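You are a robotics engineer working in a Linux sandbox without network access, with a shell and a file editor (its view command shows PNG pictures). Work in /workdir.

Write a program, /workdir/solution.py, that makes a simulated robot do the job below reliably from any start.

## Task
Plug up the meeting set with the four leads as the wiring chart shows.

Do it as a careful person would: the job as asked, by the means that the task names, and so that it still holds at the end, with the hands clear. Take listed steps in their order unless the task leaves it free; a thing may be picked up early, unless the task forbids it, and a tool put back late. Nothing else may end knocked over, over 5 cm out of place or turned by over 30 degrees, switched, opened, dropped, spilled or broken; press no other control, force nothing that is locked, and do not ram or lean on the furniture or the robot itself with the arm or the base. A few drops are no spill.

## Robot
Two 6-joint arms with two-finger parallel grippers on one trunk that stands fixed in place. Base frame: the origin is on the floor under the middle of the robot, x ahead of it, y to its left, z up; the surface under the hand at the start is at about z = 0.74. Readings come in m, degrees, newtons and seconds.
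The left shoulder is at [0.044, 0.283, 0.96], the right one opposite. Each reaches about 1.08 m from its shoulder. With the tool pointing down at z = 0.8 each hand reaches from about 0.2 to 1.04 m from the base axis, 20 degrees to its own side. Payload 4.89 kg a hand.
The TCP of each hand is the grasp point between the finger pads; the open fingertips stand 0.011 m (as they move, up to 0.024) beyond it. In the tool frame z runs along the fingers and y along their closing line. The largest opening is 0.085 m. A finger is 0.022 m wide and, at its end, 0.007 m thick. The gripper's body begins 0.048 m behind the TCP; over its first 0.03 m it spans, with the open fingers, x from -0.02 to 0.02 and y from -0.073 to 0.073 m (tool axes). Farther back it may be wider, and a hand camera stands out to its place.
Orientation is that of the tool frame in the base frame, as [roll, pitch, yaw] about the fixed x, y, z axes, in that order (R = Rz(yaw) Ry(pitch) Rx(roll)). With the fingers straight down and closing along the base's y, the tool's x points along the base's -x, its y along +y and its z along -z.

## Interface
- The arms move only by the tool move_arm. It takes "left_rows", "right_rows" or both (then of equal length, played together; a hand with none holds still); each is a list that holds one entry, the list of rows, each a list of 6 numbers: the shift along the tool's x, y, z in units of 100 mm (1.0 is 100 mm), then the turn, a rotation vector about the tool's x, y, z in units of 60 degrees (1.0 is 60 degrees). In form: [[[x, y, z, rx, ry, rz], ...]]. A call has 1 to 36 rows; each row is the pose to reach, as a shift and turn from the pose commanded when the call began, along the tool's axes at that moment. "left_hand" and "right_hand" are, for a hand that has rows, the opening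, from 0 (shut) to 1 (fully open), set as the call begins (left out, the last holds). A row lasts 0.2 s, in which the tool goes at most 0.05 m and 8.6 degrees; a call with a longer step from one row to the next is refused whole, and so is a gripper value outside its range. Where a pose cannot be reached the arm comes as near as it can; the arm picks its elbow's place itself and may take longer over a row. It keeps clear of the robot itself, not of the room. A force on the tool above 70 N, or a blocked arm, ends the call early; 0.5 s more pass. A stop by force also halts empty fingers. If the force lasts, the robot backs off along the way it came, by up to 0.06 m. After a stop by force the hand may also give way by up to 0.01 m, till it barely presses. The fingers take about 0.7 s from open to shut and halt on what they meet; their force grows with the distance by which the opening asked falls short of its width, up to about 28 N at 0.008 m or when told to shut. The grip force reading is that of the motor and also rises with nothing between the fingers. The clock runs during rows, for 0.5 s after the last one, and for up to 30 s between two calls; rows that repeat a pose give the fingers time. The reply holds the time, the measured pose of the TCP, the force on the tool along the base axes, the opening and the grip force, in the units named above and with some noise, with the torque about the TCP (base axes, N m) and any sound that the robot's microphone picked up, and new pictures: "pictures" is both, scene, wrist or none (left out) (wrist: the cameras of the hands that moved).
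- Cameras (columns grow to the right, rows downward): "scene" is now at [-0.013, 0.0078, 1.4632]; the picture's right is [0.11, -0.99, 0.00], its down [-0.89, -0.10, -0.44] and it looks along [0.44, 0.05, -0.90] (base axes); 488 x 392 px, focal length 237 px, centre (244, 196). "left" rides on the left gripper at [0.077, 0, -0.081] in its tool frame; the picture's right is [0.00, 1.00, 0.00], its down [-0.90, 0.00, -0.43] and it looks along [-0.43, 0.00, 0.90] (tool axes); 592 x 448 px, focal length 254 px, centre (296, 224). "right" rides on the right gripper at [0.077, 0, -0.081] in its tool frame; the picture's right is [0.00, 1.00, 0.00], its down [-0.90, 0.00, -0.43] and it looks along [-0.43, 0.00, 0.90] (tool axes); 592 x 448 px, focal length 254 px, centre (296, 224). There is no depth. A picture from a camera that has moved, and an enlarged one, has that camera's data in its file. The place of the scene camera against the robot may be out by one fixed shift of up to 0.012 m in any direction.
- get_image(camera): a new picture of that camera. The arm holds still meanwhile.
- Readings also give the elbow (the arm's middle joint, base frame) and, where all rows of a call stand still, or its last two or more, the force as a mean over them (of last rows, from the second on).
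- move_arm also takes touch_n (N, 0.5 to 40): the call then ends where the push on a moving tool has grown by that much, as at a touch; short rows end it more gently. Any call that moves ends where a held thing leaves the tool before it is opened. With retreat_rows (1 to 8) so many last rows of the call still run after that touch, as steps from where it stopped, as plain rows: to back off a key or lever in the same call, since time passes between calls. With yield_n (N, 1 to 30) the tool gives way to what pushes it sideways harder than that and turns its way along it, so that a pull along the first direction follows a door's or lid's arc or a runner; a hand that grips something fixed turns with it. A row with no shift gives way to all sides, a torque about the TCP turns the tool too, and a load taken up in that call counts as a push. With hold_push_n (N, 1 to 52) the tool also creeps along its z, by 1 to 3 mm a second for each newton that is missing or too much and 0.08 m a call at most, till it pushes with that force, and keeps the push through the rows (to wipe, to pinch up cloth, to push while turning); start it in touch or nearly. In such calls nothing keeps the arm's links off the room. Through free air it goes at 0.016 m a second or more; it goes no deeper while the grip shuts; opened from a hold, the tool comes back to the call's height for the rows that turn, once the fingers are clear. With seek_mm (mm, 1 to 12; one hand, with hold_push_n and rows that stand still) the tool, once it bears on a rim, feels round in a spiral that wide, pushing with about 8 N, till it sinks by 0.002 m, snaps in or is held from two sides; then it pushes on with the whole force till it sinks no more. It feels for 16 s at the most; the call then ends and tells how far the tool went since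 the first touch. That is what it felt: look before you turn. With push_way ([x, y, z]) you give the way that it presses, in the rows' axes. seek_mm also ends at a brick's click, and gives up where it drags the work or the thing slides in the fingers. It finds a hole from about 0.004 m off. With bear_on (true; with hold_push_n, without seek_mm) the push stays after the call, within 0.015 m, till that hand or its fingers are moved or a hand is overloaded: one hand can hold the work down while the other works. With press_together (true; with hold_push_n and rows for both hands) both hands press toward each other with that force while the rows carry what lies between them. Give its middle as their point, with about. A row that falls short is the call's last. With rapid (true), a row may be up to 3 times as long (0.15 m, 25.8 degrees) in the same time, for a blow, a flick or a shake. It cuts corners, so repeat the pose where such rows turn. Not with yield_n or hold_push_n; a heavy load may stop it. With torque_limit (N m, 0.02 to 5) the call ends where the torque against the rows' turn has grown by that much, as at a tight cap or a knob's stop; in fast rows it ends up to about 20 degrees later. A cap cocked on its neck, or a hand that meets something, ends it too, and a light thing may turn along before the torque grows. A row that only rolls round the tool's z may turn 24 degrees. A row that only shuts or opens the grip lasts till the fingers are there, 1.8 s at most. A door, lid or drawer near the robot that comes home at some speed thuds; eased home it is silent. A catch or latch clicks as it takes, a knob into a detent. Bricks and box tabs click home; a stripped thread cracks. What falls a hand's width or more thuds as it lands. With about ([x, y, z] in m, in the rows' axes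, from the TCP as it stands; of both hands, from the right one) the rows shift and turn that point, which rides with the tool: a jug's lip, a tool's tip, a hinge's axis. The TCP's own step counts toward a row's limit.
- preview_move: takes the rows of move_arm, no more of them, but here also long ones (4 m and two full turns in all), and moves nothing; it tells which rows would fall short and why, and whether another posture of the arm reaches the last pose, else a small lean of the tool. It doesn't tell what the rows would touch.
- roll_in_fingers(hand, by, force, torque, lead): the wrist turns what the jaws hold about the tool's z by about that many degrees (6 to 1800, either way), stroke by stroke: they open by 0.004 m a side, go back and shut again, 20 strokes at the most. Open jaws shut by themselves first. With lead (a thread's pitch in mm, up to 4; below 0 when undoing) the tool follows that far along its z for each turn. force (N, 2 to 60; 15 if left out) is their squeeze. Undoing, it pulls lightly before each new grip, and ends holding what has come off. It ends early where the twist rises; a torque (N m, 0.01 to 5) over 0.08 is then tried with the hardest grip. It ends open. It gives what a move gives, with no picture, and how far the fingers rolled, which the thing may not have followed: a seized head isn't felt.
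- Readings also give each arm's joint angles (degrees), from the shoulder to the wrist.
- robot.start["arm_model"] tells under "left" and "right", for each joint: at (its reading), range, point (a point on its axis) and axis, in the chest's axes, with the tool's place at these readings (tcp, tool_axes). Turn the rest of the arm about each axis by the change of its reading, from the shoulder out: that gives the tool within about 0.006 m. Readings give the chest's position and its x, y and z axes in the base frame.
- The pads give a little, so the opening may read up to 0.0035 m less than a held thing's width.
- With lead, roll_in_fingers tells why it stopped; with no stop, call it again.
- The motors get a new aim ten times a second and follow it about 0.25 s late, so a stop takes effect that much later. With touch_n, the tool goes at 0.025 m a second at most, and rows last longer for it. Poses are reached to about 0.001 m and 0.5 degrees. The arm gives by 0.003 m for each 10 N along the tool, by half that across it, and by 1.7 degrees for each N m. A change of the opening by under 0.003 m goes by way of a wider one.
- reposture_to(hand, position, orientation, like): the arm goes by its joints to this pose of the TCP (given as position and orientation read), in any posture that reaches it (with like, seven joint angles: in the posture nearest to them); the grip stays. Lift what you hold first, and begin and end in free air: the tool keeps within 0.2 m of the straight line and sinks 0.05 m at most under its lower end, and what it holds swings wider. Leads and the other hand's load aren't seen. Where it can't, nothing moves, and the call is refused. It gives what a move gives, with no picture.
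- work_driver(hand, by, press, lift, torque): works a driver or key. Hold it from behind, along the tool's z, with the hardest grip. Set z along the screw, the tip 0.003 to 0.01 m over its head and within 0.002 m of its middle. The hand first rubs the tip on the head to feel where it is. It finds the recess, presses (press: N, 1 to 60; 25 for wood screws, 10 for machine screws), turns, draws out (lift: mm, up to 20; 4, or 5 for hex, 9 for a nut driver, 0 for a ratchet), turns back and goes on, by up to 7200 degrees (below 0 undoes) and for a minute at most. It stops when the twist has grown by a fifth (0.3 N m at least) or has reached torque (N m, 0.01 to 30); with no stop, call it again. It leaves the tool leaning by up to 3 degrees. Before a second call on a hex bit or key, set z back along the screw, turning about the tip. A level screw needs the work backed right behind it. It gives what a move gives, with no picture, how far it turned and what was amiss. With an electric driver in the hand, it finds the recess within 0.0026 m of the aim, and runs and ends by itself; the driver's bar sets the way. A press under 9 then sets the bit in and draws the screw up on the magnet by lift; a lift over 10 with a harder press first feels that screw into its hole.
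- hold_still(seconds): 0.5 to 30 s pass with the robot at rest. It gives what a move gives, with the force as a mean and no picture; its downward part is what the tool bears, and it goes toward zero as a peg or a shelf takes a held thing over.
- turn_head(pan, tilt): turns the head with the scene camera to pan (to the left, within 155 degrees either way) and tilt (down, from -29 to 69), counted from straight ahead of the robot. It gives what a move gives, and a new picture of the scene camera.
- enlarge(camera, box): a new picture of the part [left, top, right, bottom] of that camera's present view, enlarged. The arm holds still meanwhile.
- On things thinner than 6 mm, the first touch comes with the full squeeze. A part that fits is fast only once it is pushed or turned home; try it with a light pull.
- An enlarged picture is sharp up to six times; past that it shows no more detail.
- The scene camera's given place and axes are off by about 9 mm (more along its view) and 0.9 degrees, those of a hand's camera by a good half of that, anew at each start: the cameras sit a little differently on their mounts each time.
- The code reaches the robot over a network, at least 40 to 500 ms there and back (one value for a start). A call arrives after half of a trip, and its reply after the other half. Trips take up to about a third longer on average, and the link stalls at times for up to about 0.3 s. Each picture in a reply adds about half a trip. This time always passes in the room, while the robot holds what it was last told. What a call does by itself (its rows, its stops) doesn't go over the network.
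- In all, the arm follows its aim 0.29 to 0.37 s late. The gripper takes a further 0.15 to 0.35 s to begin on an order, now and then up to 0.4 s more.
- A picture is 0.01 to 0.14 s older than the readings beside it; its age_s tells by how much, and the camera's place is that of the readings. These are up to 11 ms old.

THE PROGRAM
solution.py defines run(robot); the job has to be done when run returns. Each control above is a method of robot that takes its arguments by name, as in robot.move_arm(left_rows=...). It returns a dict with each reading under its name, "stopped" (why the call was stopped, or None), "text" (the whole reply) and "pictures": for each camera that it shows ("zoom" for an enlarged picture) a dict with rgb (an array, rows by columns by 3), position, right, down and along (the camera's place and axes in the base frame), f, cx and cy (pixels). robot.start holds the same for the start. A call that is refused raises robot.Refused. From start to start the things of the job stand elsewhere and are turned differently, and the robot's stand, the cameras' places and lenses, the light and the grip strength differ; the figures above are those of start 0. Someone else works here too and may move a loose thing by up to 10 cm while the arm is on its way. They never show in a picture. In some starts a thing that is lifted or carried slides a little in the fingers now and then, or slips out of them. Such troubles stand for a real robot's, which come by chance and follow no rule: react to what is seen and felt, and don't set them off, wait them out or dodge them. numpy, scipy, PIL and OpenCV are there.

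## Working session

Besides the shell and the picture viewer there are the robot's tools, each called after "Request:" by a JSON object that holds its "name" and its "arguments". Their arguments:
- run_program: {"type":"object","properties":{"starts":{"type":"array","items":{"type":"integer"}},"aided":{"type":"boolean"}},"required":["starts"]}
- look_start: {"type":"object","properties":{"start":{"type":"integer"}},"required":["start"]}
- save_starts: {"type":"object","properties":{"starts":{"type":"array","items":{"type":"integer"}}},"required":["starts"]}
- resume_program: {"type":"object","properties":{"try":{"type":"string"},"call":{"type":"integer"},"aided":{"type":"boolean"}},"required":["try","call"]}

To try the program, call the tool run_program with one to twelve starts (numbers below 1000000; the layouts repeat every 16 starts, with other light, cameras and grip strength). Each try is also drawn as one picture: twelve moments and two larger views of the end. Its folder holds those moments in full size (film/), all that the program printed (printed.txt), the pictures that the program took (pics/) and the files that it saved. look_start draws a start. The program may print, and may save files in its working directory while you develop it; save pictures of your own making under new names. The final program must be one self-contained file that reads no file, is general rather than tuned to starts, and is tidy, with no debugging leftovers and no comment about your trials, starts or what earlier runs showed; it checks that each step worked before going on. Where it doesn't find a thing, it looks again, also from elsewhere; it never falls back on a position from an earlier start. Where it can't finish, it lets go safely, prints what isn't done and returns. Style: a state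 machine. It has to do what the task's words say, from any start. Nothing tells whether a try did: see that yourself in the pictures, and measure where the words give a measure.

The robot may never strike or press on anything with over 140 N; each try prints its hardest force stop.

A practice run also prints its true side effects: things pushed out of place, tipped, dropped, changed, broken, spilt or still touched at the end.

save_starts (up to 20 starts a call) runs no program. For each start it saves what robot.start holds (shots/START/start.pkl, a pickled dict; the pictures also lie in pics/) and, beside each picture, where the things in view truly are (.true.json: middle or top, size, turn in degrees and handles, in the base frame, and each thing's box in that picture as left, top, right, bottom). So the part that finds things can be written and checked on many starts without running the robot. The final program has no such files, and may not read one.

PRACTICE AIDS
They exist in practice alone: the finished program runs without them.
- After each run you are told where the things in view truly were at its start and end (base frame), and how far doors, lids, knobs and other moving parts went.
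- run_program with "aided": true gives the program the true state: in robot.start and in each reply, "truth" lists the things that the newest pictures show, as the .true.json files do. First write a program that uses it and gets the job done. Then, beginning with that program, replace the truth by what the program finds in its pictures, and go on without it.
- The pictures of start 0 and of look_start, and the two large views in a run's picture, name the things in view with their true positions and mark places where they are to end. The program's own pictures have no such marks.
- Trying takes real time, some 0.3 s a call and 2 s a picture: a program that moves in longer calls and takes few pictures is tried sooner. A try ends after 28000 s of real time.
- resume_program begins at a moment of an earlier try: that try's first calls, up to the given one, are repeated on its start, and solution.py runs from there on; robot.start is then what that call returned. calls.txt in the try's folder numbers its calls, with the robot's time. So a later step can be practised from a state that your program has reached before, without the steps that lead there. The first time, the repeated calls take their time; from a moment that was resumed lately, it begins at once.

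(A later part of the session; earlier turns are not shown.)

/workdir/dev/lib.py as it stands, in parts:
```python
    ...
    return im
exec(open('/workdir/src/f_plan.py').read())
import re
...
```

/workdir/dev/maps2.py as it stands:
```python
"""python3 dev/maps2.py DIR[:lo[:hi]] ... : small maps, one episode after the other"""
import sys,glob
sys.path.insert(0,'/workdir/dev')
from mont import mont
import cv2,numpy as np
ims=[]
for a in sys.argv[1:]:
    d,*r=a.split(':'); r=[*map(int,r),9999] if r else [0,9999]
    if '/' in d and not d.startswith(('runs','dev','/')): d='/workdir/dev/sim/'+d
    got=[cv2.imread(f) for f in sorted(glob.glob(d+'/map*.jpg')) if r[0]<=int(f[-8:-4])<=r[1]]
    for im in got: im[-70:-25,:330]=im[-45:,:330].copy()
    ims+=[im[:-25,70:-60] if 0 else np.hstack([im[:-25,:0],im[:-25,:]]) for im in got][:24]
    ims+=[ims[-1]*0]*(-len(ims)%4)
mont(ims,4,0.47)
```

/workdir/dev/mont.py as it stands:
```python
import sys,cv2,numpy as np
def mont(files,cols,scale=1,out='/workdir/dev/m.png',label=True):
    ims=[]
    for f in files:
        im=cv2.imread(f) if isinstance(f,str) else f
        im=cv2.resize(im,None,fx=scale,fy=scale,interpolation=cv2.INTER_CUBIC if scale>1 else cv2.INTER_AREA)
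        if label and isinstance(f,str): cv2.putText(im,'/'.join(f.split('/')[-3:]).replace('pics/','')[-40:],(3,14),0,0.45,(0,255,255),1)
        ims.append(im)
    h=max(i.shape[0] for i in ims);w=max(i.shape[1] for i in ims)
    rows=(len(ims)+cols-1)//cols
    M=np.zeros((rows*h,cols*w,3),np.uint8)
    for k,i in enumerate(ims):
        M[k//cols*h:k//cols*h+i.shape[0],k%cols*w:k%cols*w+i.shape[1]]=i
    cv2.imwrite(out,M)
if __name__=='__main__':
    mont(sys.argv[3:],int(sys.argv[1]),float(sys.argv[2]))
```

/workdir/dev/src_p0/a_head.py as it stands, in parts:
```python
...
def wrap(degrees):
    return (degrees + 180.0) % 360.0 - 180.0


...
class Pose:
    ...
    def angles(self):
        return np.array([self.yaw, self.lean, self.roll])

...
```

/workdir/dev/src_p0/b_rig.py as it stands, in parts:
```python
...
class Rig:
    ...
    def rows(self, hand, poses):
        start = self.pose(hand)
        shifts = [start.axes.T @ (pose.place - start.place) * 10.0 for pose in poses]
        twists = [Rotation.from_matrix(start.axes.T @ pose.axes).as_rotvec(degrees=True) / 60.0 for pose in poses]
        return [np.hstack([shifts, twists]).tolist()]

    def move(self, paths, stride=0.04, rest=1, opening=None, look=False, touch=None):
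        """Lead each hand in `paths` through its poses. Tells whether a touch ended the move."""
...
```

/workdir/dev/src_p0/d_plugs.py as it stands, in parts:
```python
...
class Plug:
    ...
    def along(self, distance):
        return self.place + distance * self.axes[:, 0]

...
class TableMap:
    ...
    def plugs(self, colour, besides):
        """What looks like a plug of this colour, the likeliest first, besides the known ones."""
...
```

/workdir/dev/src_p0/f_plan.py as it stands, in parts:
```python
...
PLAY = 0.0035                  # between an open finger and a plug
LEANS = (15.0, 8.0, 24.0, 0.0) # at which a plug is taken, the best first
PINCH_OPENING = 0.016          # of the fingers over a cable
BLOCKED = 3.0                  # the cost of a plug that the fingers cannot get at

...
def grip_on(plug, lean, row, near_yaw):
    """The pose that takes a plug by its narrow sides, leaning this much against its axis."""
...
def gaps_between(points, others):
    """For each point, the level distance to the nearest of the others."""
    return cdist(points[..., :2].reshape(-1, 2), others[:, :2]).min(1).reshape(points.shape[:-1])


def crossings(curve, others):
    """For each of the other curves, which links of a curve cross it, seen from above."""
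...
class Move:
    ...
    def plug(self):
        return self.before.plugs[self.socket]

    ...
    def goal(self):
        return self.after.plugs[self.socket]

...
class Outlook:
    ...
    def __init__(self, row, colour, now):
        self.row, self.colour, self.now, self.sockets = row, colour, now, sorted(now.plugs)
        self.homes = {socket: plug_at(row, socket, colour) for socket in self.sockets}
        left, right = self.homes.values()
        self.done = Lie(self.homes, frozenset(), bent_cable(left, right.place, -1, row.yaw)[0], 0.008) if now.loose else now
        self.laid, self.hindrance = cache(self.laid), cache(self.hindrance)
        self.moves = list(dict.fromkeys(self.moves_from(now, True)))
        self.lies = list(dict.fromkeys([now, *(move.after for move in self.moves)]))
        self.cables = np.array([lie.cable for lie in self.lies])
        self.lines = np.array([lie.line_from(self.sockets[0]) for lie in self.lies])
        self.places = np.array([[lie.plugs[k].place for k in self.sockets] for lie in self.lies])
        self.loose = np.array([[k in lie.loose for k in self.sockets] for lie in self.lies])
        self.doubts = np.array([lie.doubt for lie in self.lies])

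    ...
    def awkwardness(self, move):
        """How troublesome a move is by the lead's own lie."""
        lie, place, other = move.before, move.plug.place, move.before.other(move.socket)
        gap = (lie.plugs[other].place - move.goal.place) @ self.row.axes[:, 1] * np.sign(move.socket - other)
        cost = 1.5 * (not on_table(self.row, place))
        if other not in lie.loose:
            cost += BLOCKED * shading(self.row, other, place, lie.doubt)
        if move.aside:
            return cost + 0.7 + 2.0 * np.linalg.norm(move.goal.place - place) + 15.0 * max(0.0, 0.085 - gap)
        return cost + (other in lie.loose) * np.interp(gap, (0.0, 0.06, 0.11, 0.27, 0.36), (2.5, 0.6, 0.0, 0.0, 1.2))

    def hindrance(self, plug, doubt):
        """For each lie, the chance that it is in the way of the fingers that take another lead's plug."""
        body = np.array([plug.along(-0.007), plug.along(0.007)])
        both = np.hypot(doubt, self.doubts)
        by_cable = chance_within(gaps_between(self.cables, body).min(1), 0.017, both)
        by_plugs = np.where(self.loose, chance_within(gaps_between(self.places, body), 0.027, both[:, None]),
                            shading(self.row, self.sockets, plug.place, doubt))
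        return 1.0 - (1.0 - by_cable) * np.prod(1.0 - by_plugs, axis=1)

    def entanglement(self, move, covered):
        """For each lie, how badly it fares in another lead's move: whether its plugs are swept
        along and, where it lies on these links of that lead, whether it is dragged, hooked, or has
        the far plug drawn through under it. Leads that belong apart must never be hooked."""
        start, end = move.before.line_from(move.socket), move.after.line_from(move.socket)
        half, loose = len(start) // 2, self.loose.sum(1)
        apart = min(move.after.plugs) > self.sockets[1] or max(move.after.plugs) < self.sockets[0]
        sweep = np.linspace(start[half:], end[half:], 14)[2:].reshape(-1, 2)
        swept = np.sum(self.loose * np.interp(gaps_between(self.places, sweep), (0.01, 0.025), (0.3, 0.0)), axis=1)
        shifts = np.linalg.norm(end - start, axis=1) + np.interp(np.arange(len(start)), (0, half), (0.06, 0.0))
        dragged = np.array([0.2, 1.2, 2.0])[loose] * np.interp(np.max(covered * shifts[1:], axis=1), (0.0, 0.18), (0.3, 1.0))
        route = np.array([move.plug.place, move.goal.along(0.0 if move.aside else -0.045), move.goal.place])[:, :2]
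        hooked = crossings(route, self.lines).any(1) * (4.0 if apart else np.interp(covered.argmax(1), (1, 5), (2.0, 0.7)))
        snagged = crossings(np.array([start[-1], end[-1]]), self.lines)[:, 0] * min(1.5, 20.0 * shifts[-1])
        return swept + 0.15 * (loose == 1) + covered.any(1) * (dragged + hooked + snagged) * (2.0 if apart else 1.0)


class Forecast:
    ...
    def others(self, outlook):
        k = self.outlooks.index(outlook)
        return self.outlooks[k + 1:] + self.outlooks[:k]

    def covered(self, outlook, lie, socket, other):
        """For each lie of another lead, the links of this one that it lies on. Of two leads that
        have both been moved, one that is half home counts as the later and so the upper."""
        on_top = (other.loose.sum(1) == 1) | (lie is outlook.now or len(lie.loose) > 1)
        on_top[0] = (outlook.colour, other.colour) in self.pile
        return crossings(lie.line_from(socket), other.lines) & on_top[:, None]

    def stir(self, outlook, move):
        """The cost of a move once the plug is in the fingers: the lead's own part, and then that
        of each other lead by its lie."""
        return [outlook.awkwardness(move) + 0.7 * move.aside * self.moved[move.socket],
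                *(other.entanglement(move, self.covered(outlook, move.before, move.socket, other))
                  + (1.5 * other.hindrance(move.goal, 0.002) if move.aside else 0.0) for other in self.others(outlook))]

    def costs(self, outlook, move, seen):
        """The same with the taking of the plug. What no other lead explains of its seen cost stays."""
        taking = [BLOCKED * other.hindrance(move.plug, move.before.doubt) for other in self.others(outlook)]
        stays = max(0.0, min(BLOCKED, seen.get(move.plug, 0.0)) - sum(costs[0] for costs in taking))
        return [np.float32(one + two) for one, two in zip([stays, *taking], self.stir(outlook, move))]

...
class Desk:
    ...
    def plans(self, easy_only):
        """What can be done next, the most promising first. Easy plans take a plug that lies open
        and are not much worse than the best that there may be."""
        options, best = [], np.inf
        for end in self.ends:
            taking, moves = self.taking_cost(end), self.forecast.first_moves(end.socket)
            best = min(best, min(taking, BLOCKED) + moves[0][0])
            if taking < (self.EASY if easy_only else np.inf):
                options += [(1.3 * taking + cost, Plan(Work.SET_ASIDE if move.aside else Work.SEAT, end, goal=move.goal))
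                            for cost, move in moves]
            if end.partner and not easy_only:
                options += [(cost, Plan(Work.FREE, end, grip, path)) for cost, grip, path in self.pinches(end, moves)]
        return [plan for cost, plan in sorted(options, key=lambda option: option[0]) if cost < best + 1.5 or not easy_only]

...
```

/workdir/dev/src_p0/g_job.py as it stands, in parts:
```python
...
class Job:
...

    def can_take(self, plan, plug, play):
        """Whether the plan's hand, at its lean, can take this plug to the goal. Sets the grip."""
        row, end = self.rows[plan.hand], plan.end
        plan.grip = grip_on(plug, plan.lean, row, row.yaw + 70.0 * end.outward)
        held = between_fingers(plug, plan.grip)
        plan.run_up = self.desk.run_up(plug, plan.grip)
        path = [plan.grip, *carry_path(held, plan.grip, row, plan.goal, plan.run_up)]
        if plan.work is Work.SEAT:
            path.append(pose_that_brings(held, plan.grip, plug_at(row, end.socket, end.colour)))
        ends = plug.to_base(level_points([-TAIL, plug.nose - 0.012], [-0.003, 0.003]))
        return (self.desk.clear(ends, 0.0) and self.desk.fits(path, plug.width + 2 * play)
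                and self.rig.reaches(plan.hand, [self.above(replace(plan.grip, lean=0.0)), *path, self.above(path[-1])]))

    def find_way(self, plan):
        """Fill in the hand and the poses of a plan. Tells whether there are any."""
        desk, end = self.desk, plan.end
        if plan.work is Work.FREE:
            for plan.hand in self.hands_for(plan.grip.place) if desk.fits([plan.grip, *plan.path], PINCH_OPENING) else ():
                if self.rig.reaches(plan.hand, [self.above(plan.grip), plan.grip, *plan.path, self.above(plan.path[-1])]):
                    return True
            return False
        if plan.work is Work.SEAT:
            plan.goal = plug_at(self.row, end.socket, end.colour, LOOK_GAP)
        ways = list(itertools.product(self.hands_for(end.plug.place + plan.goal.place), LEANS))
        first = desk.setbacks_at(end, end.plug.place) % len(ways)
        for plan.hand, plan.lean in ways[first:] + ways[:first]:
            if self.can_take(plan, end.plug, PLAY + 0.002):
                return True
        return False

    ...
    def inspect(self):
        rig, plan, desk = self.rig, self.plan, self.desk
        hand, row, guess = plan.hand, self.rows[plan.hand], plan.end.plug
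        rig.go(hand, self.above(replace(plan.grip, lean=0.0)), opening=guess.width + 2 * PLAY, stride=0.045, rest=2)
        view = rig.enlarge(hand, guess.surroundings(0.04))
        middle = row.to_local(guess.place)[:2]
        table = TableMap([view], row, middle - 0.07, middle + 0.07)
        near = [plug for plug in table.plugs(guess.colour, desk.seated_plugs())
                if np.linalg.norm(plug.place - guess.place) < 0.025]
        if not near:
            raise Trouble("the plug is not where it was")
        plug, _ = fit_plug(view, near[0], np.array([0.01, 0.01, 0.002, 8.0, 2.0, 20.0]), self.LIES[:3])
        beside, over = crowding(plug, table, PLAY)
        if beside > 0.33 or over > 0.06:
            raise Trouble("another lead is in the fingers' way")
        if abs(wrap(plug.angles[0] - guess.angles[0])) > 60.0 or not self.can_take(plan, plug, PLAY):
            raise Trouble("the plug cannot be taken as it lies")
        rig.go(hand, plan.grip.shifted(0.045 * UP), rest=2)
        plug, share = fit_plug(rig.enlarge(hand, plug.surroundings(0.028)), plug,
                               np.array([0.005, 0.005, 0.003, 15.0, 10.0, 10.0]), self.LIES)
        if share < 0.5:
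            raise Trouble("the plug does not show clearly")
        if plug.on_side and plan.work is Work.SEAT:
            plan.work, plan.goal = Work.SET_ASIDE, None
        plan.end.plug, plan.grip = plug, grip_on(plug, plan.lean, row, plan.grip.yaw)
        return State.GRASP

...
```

```bash
cat /tmp/bash_jobs.1000/c4864df98e8f/stdout /tmp/bash_jobs.1000/c4864df98e8f/stderr
```

```text
0 ok home 8 rounds 11 troubles 1 free 1 aside 1 pops 0 slips 1 cpu 79 steps 33182 
1 ok home 8 rounds 22 troubles 6 free 6 aside 2 pops 1 slips 0 cpu 148 steps 49330 
2 FAIL home 7 rounds 8 troubles 30 free 0 aside 1 pops 0 slips 1 cpu 183 steps 29032 
3 ok home 8 rounds 12 troubles 30 free 0 aside 3 pops 0 slips 0 cpu 189 steps 31848 
4 ok home 8 rounds 12 troubles 2 free 1 aside 2 pops 0 slips 1 cpu 62 steps 31327 
5 ok home 8 rounds 10 troubles 0 free 0 aside 2 pops 0 slips 1 cpu 52 steps 28816 
6 ok home 8 rounds 12 troubles 1 free 0 aside 3 pops 0 slips 0 cpu 73 steps 30985 
7 ok home 8 rounds 10 troubles 0 free 0 aside 2 pops 0 slips 0 cpu 64 steps 27291 
8 ok home 8 rounds 10 troubles 0 free 1 aside 0 pops 1 slips 0 cpu 62 steps 34675 
9 ok home 8 rounds 12 troubles 3 free 1 aside 2 pops 0 slips 1 cpu 87 steps 38317 
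10 ok home 8 rounds 9 troubles 0 free 0 aside 1 pops 0 slips 0 cpu 42 steps 24830 
11 ok home 8 rounds 9 troubles 0 free 0 aside 1 pops 0 slips 0 cpu 51 steps 28157 
12 ok home 8 rounds 14 troubles 0 free 2 aside 4 pops 0 slips 0 cpu 75 steps 38892 
13 ok home 8 rounds 8 troubles 0 free 0 aside 0 pops 0 slips 0 cpu 40 steps 22815 
14 ok home 8 rounds 8 troubles 0 free 0 aside 0 pops 0 slips 0 cpu 58 steps 24437 
15 ok home 8 rounds 11 troubles 0 free 0 aside 3 pops 0 slips 0 cpu 63 steps 34973 
25 ok home 8 rounds 11 troubles 0 free 1 aside 2 pops 0 slips 0 cpu 72 steps 36483 
41 ok home 8 rounds 14 troubles 3 free 2 aside 2 pops 0 slips 0 cpu 86 steps 42879 
p0: 17/18 ok, clean 9, rounds 11.3 troubles 4.2 free 0.83 aside 1.72 pops 0.11 cpu 83  failed: 2
```

```bash
cd /workdir && for s in 2 3; do grep -E "story|first|plan #|!!|HOME|pop" dev/sim/p0/s$s/log.txt | cut -c1-200 | uniq -c | sed -n '18,42p'; echo; done; python3 dev/maps2.py p0/s2:0:95 p0/s1
```

```text
      1   first 6>(-105,-180) 5.2+0.0  7>(-105,-180) 5.5+0.0  3 5.8+0.0  6 6.4+0.0  1>(-70,240) 8.2+4.8  7 9.2+0.0  1 9.7+4.8
      1   plan #75 SET_ASIDE 6 red [-103.  -238.   -26.5] [-60.   0.   0.] right 15.0 yaw -60 
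      1   story 7:1.3 6:0.2 3:0.9 1:2.0 = 4.3  pile ['g<r', 'y<b']
      1   first 7 4.3+0.0  3 4.9+0.0  6>(-105,-180) 5.7+0.0  6 6.5+0.0  1>(-70,240) 7.3+4.8  1 8.9+4.8
      1   plan #92 SEAT 7 green [ -47. -120.  -26.] [7.5 0.  0. ] right 15.0 yaw 8 
      1   HOME 7 green misses 0 [-0.6  0.   0.1]
      1   story 6:0.2 3:0.9 1:2.0 = 3.1  pile ['r<g', 'y<b']
      1   first 6 3.1+0.0  3 3.4+0.0  1>(-70,240) 5.9+4.8  1 7.3+4.8
      1   plan #110 SEAT 6 red [-102.  -184.   -26.5] [-45.   0.   0.] right 15.0 yaw -45 run-up 0.030
      1   HOME 6 red misses 0 [-0.6  0.   0. ]
      1   story 3:0.9 1:2.0 = 2.9  pile ['r<g', 'y<b']
      1   first 3 2.9+0.0  1>(-70,240) 5.6+4.8  1 6.8+4.8
      1   plan #128 SEAT 3 yellow [-50.  177.  -26.5] [-15.   0.   0.] left 15.0 yaw -15 
      1   HOME 3 yellow misses 0 [-0.6  0.   0. ]
      1   story 1:3.1 = 3.1  pile ['b<y', 'r<g', 'y<b']
      1   first 1 0.1+4.5
      1   story 1:3.0 = 3.0  pile ['b<y', 'r<g']
      1   first 1 0.0+3.8
      1   !!  choose no loose end can be taken
      1   story 1:3.1 = 3.1  pile ['b<y', 'r<g', 'y<b']
      1   first 1 0.1+4.6
      1   story 1:3.0 = 3.0  pile ['b<y', 'r<g']
      1   first 1 0.0+4.0
      1   !!  choose no loose end can be taken
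      1   story 1:3.1 = 3.1  pile ['b<y', 'r<g', 'y<b']

      1   plan #74 SEAT 1 yellow [-105.   180.   -26.5] [45.  0.  0.] left 15.0 yaw 45 run-up 0.038
      1   HOME 1 yellow misses 0 [-0.6  0.   0. ]
      1   story 7>(-105,-180):0.8 5:0.0 4:0.5 6:1.1 7:0.2 = 2.6  pile ['y<b']
      1   first 7>(-105,-180) 2.6+0.0  5 3.1+0.0  4>(-70,-240) 3.5+0.0  6>(-105,-300) 3.5+0.0  4 4.6+0.0  7 4.7+0.0  6 7.4+0.0
      1   plan #92 SET_ASIDE 7 green [ -81. -136.  -26.] [7.5 0.  0. ] right 15.0 yaw 8 
      1   story 5:0.0 4:0.5 6:1.1 7:0.2 = 1.8  pile ['y<b']
      1   first 5 1.8+0.0  4 2.5+0.0  6>(-105,-300) 2.7+0.0  7>(-105,-180) 3.2+0.0  6 3.7+0.0  7 4.7+0.0
      1   plan #109 SEAT 5 green [-84. -47. -26.] [0. 0. 0.] right 15.0 yaw 0 
      1   HOME 5 green misses 0 [-0.6 -0.   0. ]
      1   story 4:0.5 6:0.7 7:0.1 = 1.3  pile ['y<b']
      1   first 4 1.2+0.1  6>(-105,-300) 2.5+0.0  7>(-105,-180) 3.2+0.1  6 3.8+0.0  7 4.6+0.1
      1   plan #127 SEAT 4 red [ -82.  -221.   -26.5] [-15.   0.   0.] right 15.0 yaw -15 
      1   !!  grasp something is under a finger
      1   story 4:1.6 6:0.8 7:0.1 = 2.5  pile ['y<b']
      1   first 4 1.3+1.2  6>(-105,-300) 3.4+0.0  6 3.9+0.0  7>(-105,-180) 4.2+0.3  7 5.5+0.3
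      1   plan #138 SET_ASIDE 6 red [-109.  -307.   -26.5] [-15.   0.   0.] right 15.0 yaw -15 
      1   story 4:1.6 6:0.8 7:0.1 = 2.5  pile ['y<b']
      1   first 4 1.2+1.2  6 3.8+0.0  7>(-105,-180) 4.1+0.2  7 5.0+0.2
      1   plan #155 SEAT 6 red [-104.  -300.   -26.5] [-15.   0.   0.] right 15.0 yaw -15 
      1   HOME 6 red misses 0 [-0.6  0.   0.1]
      1   story 4:1.4 7:1.2 = 2.7  pile ['y<b']
      1   first 4 1.6+1.1  7 2.0+5.4
      1   plan #173 SEAT 4 red [ -79.  -218.   -26.5] [-60.   0.   0.] right 8.0 yaw -60 
      1   HOME 4 red misses 0 [-0.6  0.   0. ]
      1   story 7:0.1 = 0.1  pile ['g<r', 'y<b']
```

View /workdir/dev/m.png

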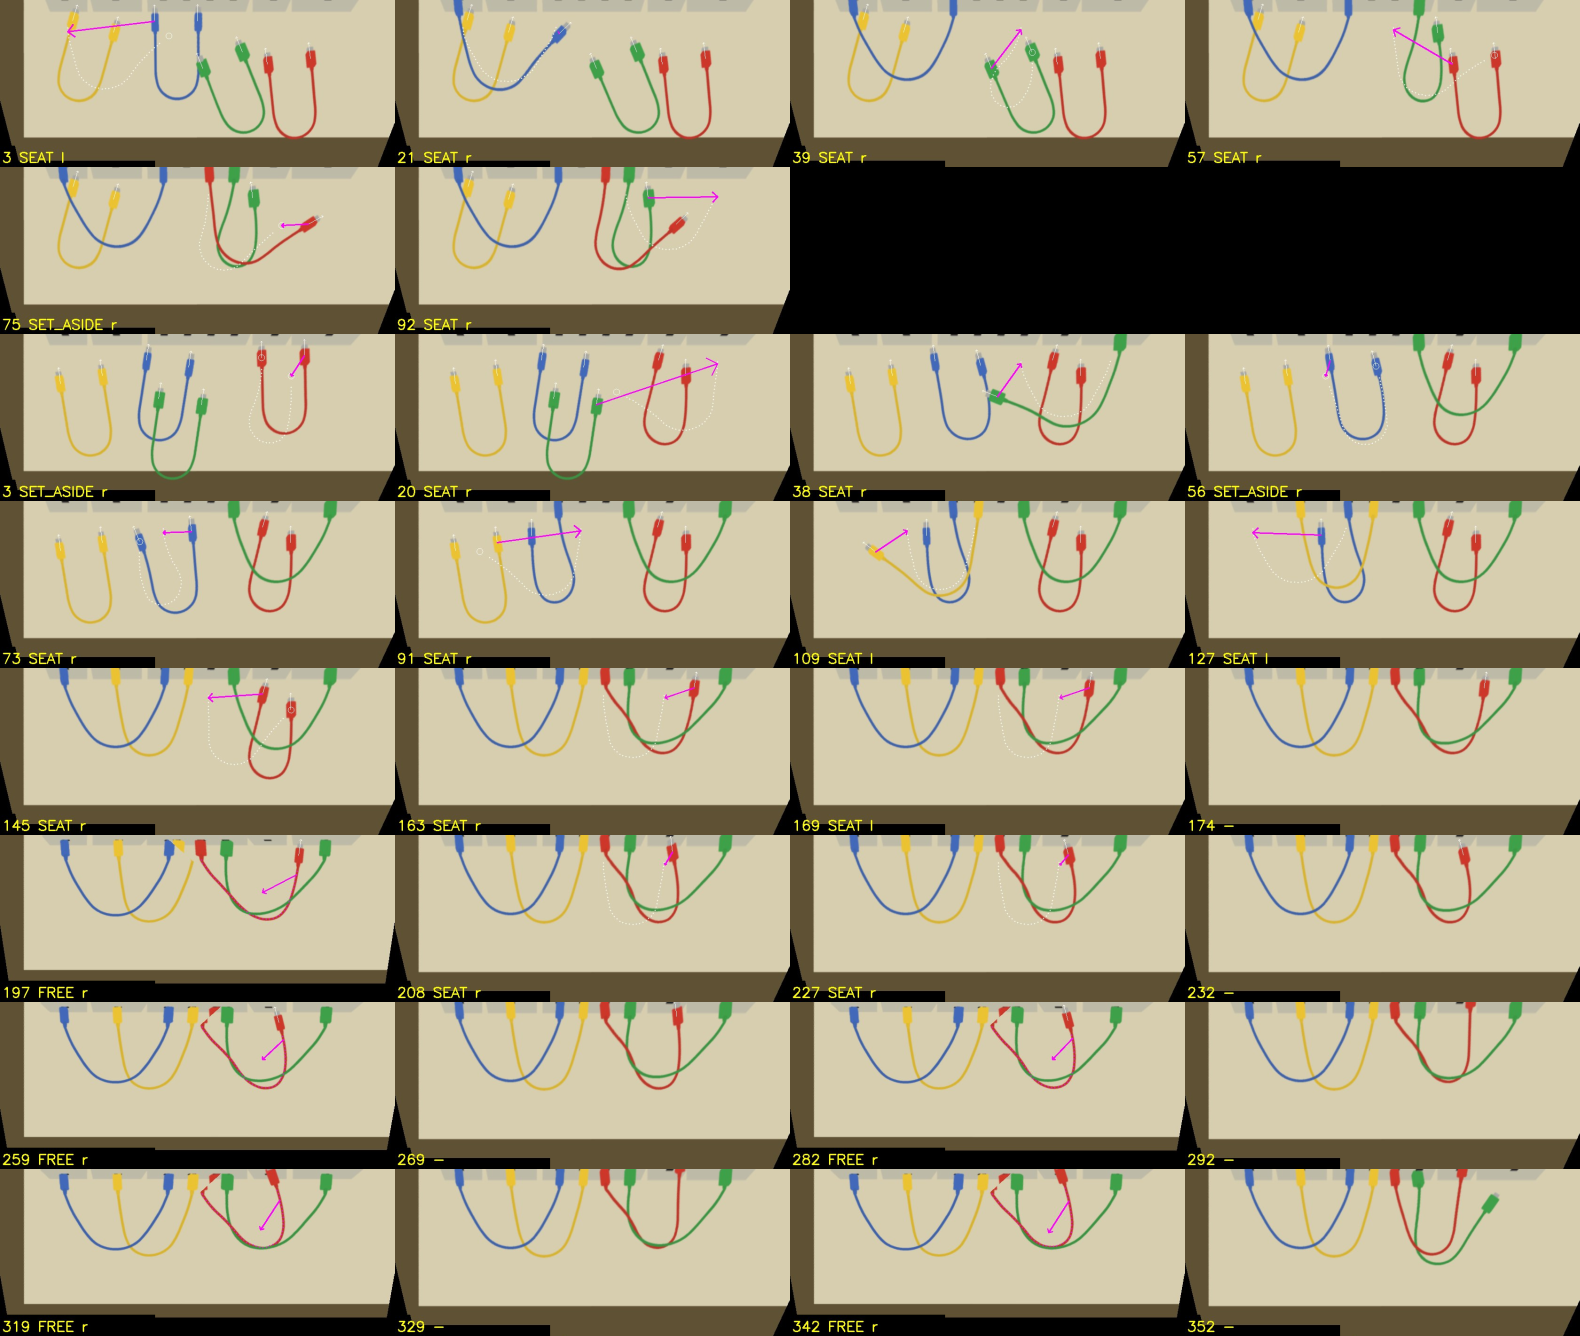

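```bash
cd /workdir && grep -E "story|plan #|!!|HOME|pop|fit " dev/sim/p0/s1/log.txt | cut -c1-170 | awk '/plan #145/{f=1} f' | grep -v "fit \(blue\|yellow\|green\)" | head -50; echo; grep -E "story|first|plan #|!!|HOME|pop" dev/sim/p0/s3/log.txt | cut -c1-200 | sed -n '42,52p'; python3 dev/maps2.py p0/s3:100:215 p0/s9 p0/s41
```

```text
  plan #145 SEAT 4 red [ -37.  -140.   -26.5] [-15.   0.   0.] right 15.0 yaw -15 
      fit red [ -38.2 -140.3  -24.9] [-12.8   3.3   0.1] share 0.97  change [-1.4  0.4  1.6] [0.  3.3 2.2]
      fit red [ -38.5 -140.2  -25.3] [-12.7   1.1   0. ] share 0.97  change [-0.2 -0.  -0.4] [-0.  -2.2  0.1]
      fit red [-43.3 -24.1  -1.2] [ 0.1 -2.   0. ] share 1.00  change [ 0.7 -0.1 -1.2] [ 0. -2.  0.]
  HOME 4 red misses 0 [-0.5 -0.1  0.1]
  story 6:0.1 = 0.1  pile ['g<r', 'r<g', 'y<b']
  plan #163 SEAT 6 red [ -24.  -218.   -26.5] [-7.5  0.   0. ] right 15.0 yaw -8 
      fit red [ -25.8 -216.9  -21.3] [-6.   8.3  1.6] share 0.93  change [-5.   1.5  5.2] [1.5 8.3 1.3]
  !!  inspect the plug cannot be taken as it lies
  story 6:1.2 = 1.2  pile ['g<r', 'r<g', 'y<b']
  plan #169 SEAT 6 red [ -24.  -218.   -26.5] [-7.5  0.   0. ] left 15.0 yaw -8 
      fit red [ -25.8 -216.9  -21.2] [-6.   7.7  1.6] share 0.92  change [-3.   0.8  5.3] [1.5 7.7 1.4]
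  !!  inspect the plug cannot be taken as it lies
  story 6:3.1 = 3.1  pile ['g<r', 'r<g', 'y<b']
      fit red [-15.6 -22.5   0.3] [ 3.7 -0.4  0.1] share 0.96  change [-0.6  1.5  0.3] [ 0.1 -0.4  3.7]
      fit red [ -15. -155.    0.] [0. 0. 0.] share 0.00  change [0. 0. 0.] [0. 0. 0.]
  story 6:3.1 = 3.1  pile ['g<r', 'r<g', 'y<b']
  plan #197 FREE 6 red [ -25.  -217.   -26.5] [-7.5  0.   0. ] right 0.0 yaw -13 
  story 6:0.1 = 0.1  pile ['g<r', 'r<g', 'y<b']
  plan #208 SEAT 6 red [ -18.  -172.   -26.5] [7.5 0.  0. ] right 15.0 yaw 8 
      fit red [ -24.2 -167.1  -16.1] [18.   6.  -2.5] share 0.79  change [-4.1  1.  10.4] [-2.6  5.9  3.1]
      fit red [ -25.4 -167.5  -16. ] [18.8  7.7  0.5] share 0.84  change [-1.2  0.1 -0.1] [2.8 1.8 0.8]
      fit red [ -43.  -155.1    0.2] [  0.  -23.1  -0. ] share 1.00  change [0.9 0.  0.2] [ -0.  -23.1   0. ]
  !!  align the plug has moved too far in the fingers
  story 6:1.2 = 1.2  pile ['g<r', 'r<g', 'y<b']
  plan #227 SEAT 6 red [ -24.  -174.   -26.5] [15.  0.  0.] right 8.0 yaw 15 
      fit red [ -25.  -175.   -24.9] [13.6  3.1  0.4] share 0.97  change [-2.2 -0.5  1.6] [ 0.4  3.1 -1.4]
  !!  inspect the plug cannot be taken as it lies
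  story 6:3.1 = 3.1  pile ['g<r', 'r<g', 'y<b']
      fit red [-15.8 -21.8   0.3] [ 5.6  0.1 -0.6] share 0.94  change [-0.8  2.2  0.3] [-0.6  0.1  5.6]
      fit red [-15.7 -22.8  -0.2] [3.  1.2 0.5] share 0.95  change [-0.7  1.2 -0.2] [0.5 1.2 3. ]
      fit red [ -15. -155.    0.] [0. 0. 0.] share 0.00  change [0. 0. 0.] [0. 0. 0.]
  story 6:3.1 = 3.1  pile ['g<r', 'r<g', 'y<b']
  plan #259 FREE 6 red [ -25.  -175.   -26.5] [15.  0.  0.] right 0.0 yaw 13 
  story 6:3.1 = 3.1  pile ['g<r', 'r<g', 'y<b']
      fit red [-15.6 -21.7  -0.2] [ 4.8 -0.8  1.4] share 0.95  change [-0.6  2.3 -0.2] [ 1.4 -0.8  4.8]
      fit red [ -15. -155.    0.] [0. 0. 0.] share 0.00  change [0. 0. 0.] [0. 0. 0.]
  story 6:3.1 = 3.1  pile ['g<r', 'r<g', 'y<b']
  plan #282 FREE 6 red [ -21.  -173.   -26.5] [15.  0.  0.] right 0.0 yaw 9 
  story 6:4.6 = 4.6  pile ['g<r', 'r<g', 'y<b']
      fit red [-15.7 -21.6   0. ] [ 5.4 -0.2  0.7] share 0.95  change [-0.7  2.4  0. ] [ 0.7 -0.1  5.4]
      fit red [-15.6 -22.8  -0.1] [3.1 0.7 0.7] share 0.95  change [-0.6  1.2 -0.1] [0.6 0.8 3.1]
      fit red [  -5.9 -158.1   -0.3] [ 0.4  0.2 -0.1] share 0.11  change [ 9.1 -3.1 -0.3] [-0.1  0.2  0.4]
  story 6:3.1 = 3.1  pile ['g<r', 'r<g', 'y<b']
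  plan #319 FREE 6 None right 0.0 yaw 12 
  story 6:4.6 = 4.6  pile ['g<r', 'r<g', 'y<b']
      fit red [-15.6 -21.7  -0.1] [ 4.9 -0.8  1. ] share 0.95  change [-0.6  2.3 -0.1] [ 1.  -0.8  4.9]
      fit red [ -12.2 -161.4   -0.2] [ 0.9 -0.  -0.6] share 0.16  change [ 2.8 -6.4 -0.2] [-0.6 -0.   0.9]
  story 6:4.5 = 4.5  pile ['g<r', 'y<b']
  plan #342 FREE 6 None right 0.0 yaw 12 

  story 7:0.1 = 0.1  pile ['g<r', 'y<b']
  first 7 0.1+0.0
  plan #191 SEAT 7 green [ -83. -175.  -26.] [-37.5   0.    0. ] right 15.0 yaw -38 
  HOME 7 green misses 0 [-0.7 -0.   0.1]
  story 6:3.0 = 3.0  pile ['g<r', 'y<b']
  first 6 0.0+3.0
  !!  choose no loose end can be taken
  story 6:3.0 = 3.0  pile ['g<r', 'y<b']
  first 6 0.0+3.0
  story 6:3.0 = 3.0  pile ['g<r', 'y<b']
  first 6 0.0+3.0
```

View /workdir/dev/m.png

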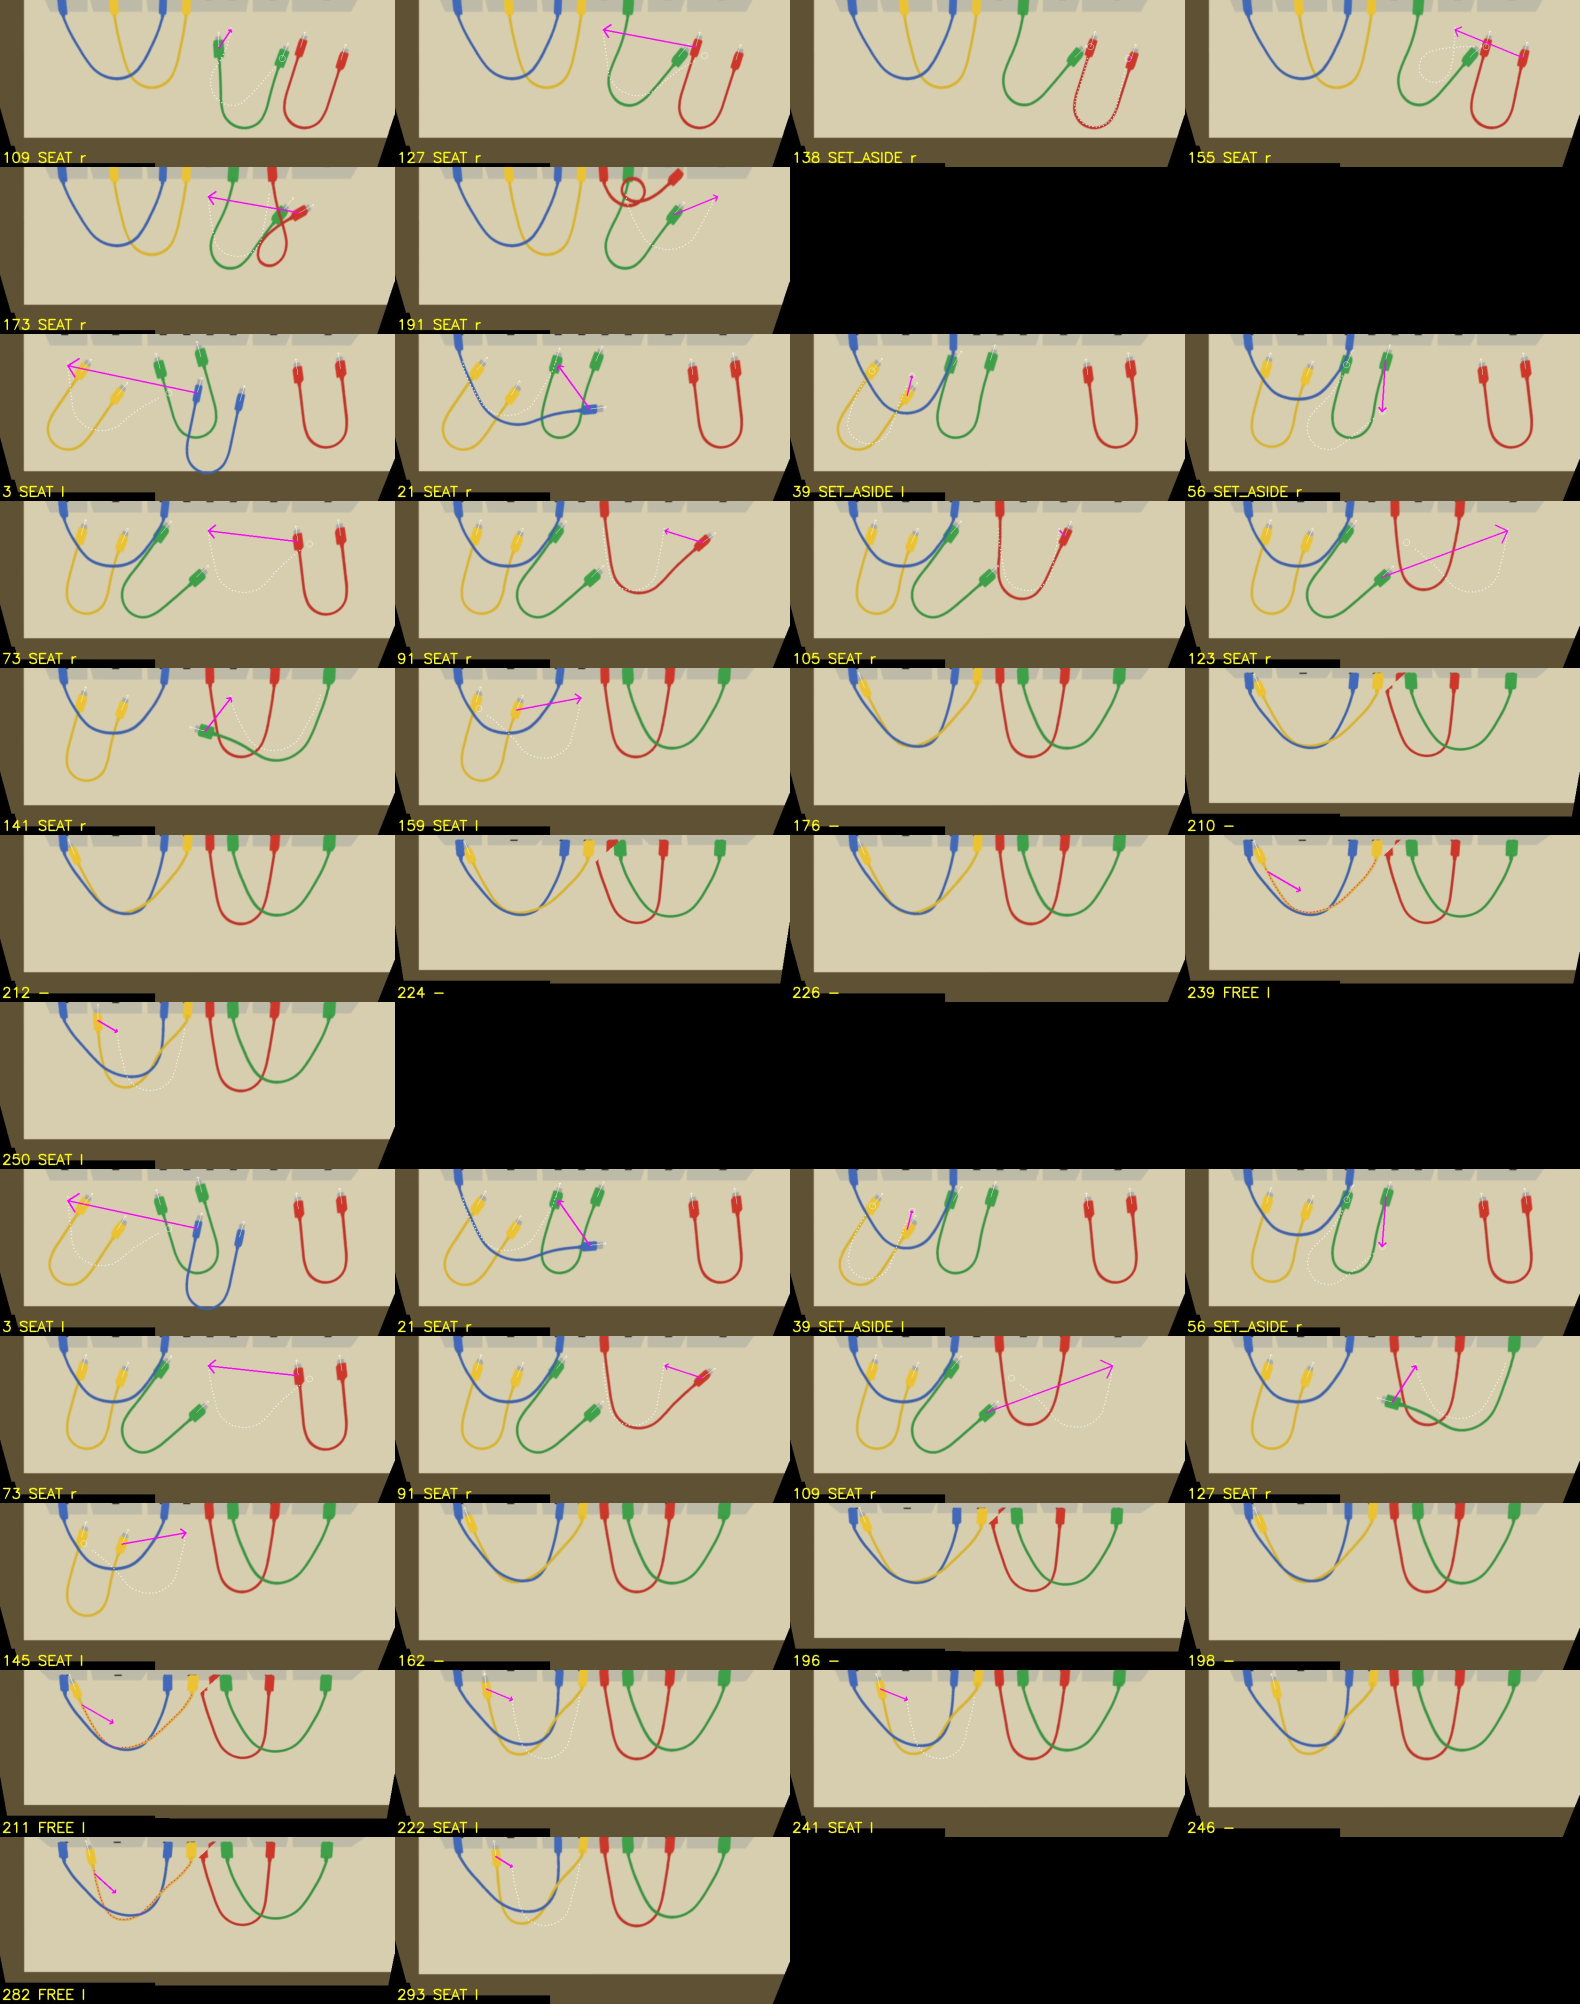

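```bash
cd /workdir && cat dev/ed.py && python3 - <<'E'
p='src/f_plan.py'; s=open(p).read()
def sub(a,b):
    global s
    assert s.count(a)==1,(a,s.count(a)); s=s.replace(a,b)
sub("(2.5, 0.6, 0.0, 0.0, 1.2))","(7.0, 0.8, 0.0, 0.0, 1.2))")
sub("np.interp(gap, (0.0, 0.06, 0.11, 0.27, 0.36)","np.interp(gap, (-0.02, 0.05, 0.10, 0.27, 0.36)")
sub("BLOCKED = 3.0 ","BLOCKED = 4.0 ")
sub("self.places = np.array([[lie.plugs[k].place for k in self.sockets] for lie in self.lies])","self.bodies = np.array([[lie.plugs[k].axis_points for k in self.sockets] for lie in self.lies])")
sub('''        body = np.array([plug.along(-0.007), plug.along(0.007)])
        both = np.hypot(doubt, self.doubts)
''','''        body, both = np.array([plug.along(-0.007), plug.along(0.007)]), np.hypot(doubt, self.doubts)
''')
sub("gaps_between(self.places, body), 0.027","gaps_between(self.bodies, body).min(2), 0.024")
sub("gaps_between(self.places, sweep), (0.01, 0.025)","gaps_between(self.bodies, sweep).min(2), (0.005, 0.02)")
sub("[[lie.plugs[k].axis_points for k in self.sockets] for lie in self.lies])","[[[lie.plugs[k].along(way) for way in (-0.008, 0.012)] for k in self.sockets] for lie in self.lies])")
sub('''        hooked = crossings(route, self.lines).any(1) * (4.0 if apart else np.interp(covered.argmax(1), (1, 5), (2.0, 0.7)))
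''','''        hook = 4.0 if apart else np.interp(covered.argmax(1), (1, 5), (2.0, 0.7)) + 2.5 * bool(move.after.loose)
        hooked = hook * crossings(route, self.lines).any(1)
''')
sub('''    def entanglement(self, move, covered):''','''    def hindered_by(self, other):
        """How many of this lead's plugs are out of reach, for each lie of another lead and each of its own."""
        return np.array([sum((other.hindrance(lie.plugs[k], lie.doubt) for k in lie.loose), np.zeros(len(other.lies)))
                         for lie in self.lies]).T

    def entanglement(self, move, covered):''')
sub("self.laid, self.hindrance = cache(self.laid), cache(self.hindrance)","self.laid, self.hindrance, self.hindered_by = map(cache, (self.laid, self.hindrance, self.hindered_by))")
sub('''        return [outlook.awkwardness(move) + 0.7 * move.aside * self.moved[move.socket],
                *(other.entanglement(move, self.covered(outlook, move.before, move.socket, other))
                  + (1.5 * other.hindrance(move.goal, 0.002) if move.aside else 0.0) for other in self.others(outlook))]
''','''        costs = [outlook.awkwardness(move) + 0.7 * move.aside * self.moved[move.socket]]
        for other in self.others(outlook):
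            before, after = (other.hindered_by(outlook)[outlook.lies.index(lie)] for lie in (move.before, move.after))
            costs.append(other.entanglement(move, self.covered(outlook, move.before, move.socket, other))
                         + np.maximum(after - before, 0.0) + (2.0 * other.hindrance(move.goal, 0.002) if move.aside else 0.0))
        return costs
''')
sub("if cost < best + 1.5 or not easy_only","if cost < best + 0.6 or not easy_only")
open(p,'w').write(s)
p='src/g_job.py'; s=open(p).read()
sub('''    def can_take(self, plan, plug, play):
        """Whether the plan's hand, at its lean, can take this plug to the goal. Sets the grip."""
        row, end = self.rows[plan.hand], plan.end
        plan.grip = grip_on(plug, plan.lean, row, row.yaw + 70.0 * end.outward)
''','''    def can_take(self, plan, plug, lean, play):
        """Whether the plan's hand, at this lean, can take a plug to the goal. Sets the grip."""
        row, end = self.rows[plan.hand], plan.end
        plan.lean, plan.grip = lean, grip_on(plug, lean, row, row.yaw + 70.0 * end.outward)
''')
sub('''        for plan.hand, plan.lean in ways[first:] + ways[:first]:
            if self.can_take(plan, end.plug, PLAY + 0.002):
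''','''        for plan.hand, lean in ways[first:] + ways[:first]:
            if self.can_take(plan, end.plug, lean, PLAY + 0.002):
''')
sub('''        if abs(wrap(plug.angles[0] - guess.angles[0])) > 60.0 or not self.can_take(plan, plug, PLAY):
''','''        turned = abs(wrap(plug.angles[0] - guess.angles[0])) > 60.0
        if turned or not any(self.can_take(plan, plug, lean, PLAY) for lean in dict.fromkeys((plan.lean, *LEANS))):
''')
open(p,'w').write(s)
E
mkdir -p dev/first; for s in $(seq 0 15); do r=$(ls -d runs/0{30,29,28,27}_start* | awk -F start -v s=$s '$2%16==s' | head -1); cp $(ls $r/desk*.pkl | head -1) dev/first/L$s.pkl; done; python3 dev/t_plan.py $(for s in $(seq 0 15); do echo dev/first/L$s.pkl; done) | grep -v "first [0-9]" | cut -c1-200
```

```text
A,B,C,D,E,F,G=['/workdir/src/'+f for f in ('a_head.py','b_rig.py','c_set.py','d_plugs.py','e_chart.py','f_plan.py','g_job.py')]
def sub(f,a,b,n=1):
    s=open(f).read(); assert s.count(a)>=1,(f,a); assert n==0 or s.count(a)==1,('many',a); open(f,'w').write(s.replace(a,b))
def cut(f,a,z,b):
    s=open(f).read(); i=s.index(a); j=s.index(z,i) if z else len(s); open(f,'w').write(s[:i]+b+s[j:])
dev/first/L0.pkl 5.5s (53, 57, 57, 57) [109, 119, 115, 123]
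  story 0>(-70,120):1.4 2:1.0 3:0.2 1:0.8 0:0.5 5:3.5 4:0.2 6:0.5 7:0.0 = 8.1  pile ['r<g']
dev/first/L1.pkl 5.4s (57, 57, 57, 60) [121, 113, 121, 122]
  story 7>(-105,-100):0.9 5:2.8 0>(-70,120):0.9 2:1.1 4:0.3 6:0.7 7:0.2 3:0.2 1:0.7 0:0.5 = 8.4  pile ['b<g']
dev/first/L2.pkl 5.0s (55, 54, 58, 58) [115, 110, 122, 124]
  story 0>(-70,120):1.4 2:1.0 3:0.2 1:0.6 0:0.5 5:3.2 4:0.2 6:0.6 7:0.0 = 7.7  pile []
dev/first/L3.pkl 5.0s (57, 55, 56, 55) [123, 113, 108, 121]
  story 2:1.0 3:0.2 1:0.6 0:0.1 7>(-105,-180):0.8 5:0.0 4:1.0 6:1.4 7:0.3 = 5.4  pile []
dev/first/L4.pkl 4.8s (50, 54, 53, 57) [106, 120, 119, 123]
  story 7>(-145,-200):0.9 5:0.9 7:0.4 3>(-145,0):0.9 0:0.2 2:0.0 3:0.1 1:0.2 6:0.4 4:3.0 = 7.0  pile ['b<y', 'r<g']
dev/first/L5.pkl 4.8s (52, 55, 59, 55) [112, 113, 115, 115]
  story 7>(-105,-100):0.8 5:2.7 4:0.3 6:0.5 7:0.1 3:0.2 1>(-145,80):3.4 0:0.2 2:0.2 1:0.1 = 8.4  pile ['b<y']
dev/first/L6.pkl 5.1s (56, 55, 59, 54) [124, 107, 121, 118]
  story 5:0.7 4:0.2 6>(-105,-180):1.6 7:1.6 6:0.0 0>(-70,120):1.2 2:1.0 3:0.2 1:0.7 0:0.5 = 7.8  pile []
dev/first/L7.pkl 5.0s (53, 56, 58, 53) [109, 110, 114, 115]
  story 0>(-70,120):0.8 2:1.0 3:0.2 1:0.7 0:0.5 7>(-145,-200):0.9 5:0.0 4:0.8 6:0.7 7:0.0 = 5.6  pile []
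dev/first/L8.pkl 5.9s (56, 52, 60, 63) [112, 100, 124, 129]
  story 3>(-105,140):0.9 1:2.6 0:2.4 2:1.1 7>(-145,0):1.1 4:0.3 6:0.2 7:1.2 5:2.1 3:1.1 = 12.9  pile ['g<b']
dev/first/L9.pkl 5.4s (61, 53, 59, 60) [125, 111, 117, 120]
  story 0>(-105,100):1.2 6>(-145,-280):1.1 7:2.1 5>(-105,-180):2.1 2:2.9 3:0.3 1:0.7 0:0.2 4:1.7 6:2.5 5:0.4 = 15.2  pile ['g<b']
dev/first/L10.pkl 4.6s (53, 56, 51, 52) [117, 114, 113, 112]
  story 7:0.3 5:0.0 6:0.6 4:0.1 2:0.4 3:0.2 1>(-105,180):1.7 0:1.2 1:0.0 = 4.5  pile []
dev/first/L11.pkl 5.3s (56, 55, 53, 62) [120, 113, 119, 128]
  story 4>(-145,-80):0.8 7:1.8 5:1.0 0>(-70,120):0.7 2:1.0 3:0.2 1:0.7 0:0.5 4:0.7 6:0.1 = 7.7  pile ['b<g']
dev/first/L12.pkl 4.9s (51, 53, 59, 56) [109, 117, 117, 120]
  story 1>(-105,180):0.8 7>(-105,-100):0.9 5:2.7 4:4.2 6:0.5 7:0.1 0:1.8 2:0.1 3:0.1 1:0.0 = 11.2  pile ['b<y', 'r<g']
dev/first/L13.pkl 4.8s (53, 54, 59, 52) [115, 108, 119, 112]
  story 2:0.8 3:0.2 1:0.8 0:0.8 5:1.6 4:0.2 6>(-70,-200):1.0 7:1.1 6:0.0 = 6.5  pile ['g<r']
dev/first/L14.pkl 5.4s (55, 55, 53, 58) [119, 123, 113, 124]
  story 2:1.3 0:0.5 5>(-70,0):0.8 4>(-145,-40):1.0 5:1.8 7:0.3 1:0.4 3:2.0 4:0.1 6:0.0 = 8.1  pile ['y<b']
dev/first/L15.pkl 5.2s (47, 54, 61, 57) [103, 108, 127, 123]
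  story 5:2.5 4:0.2 6:0.6 7:0.1 3:0.1 1>(-145,120):1.0 0>(-105,220):1.4 1:0.0 2:0.6 0:0.0 = 6.4  pile []
```

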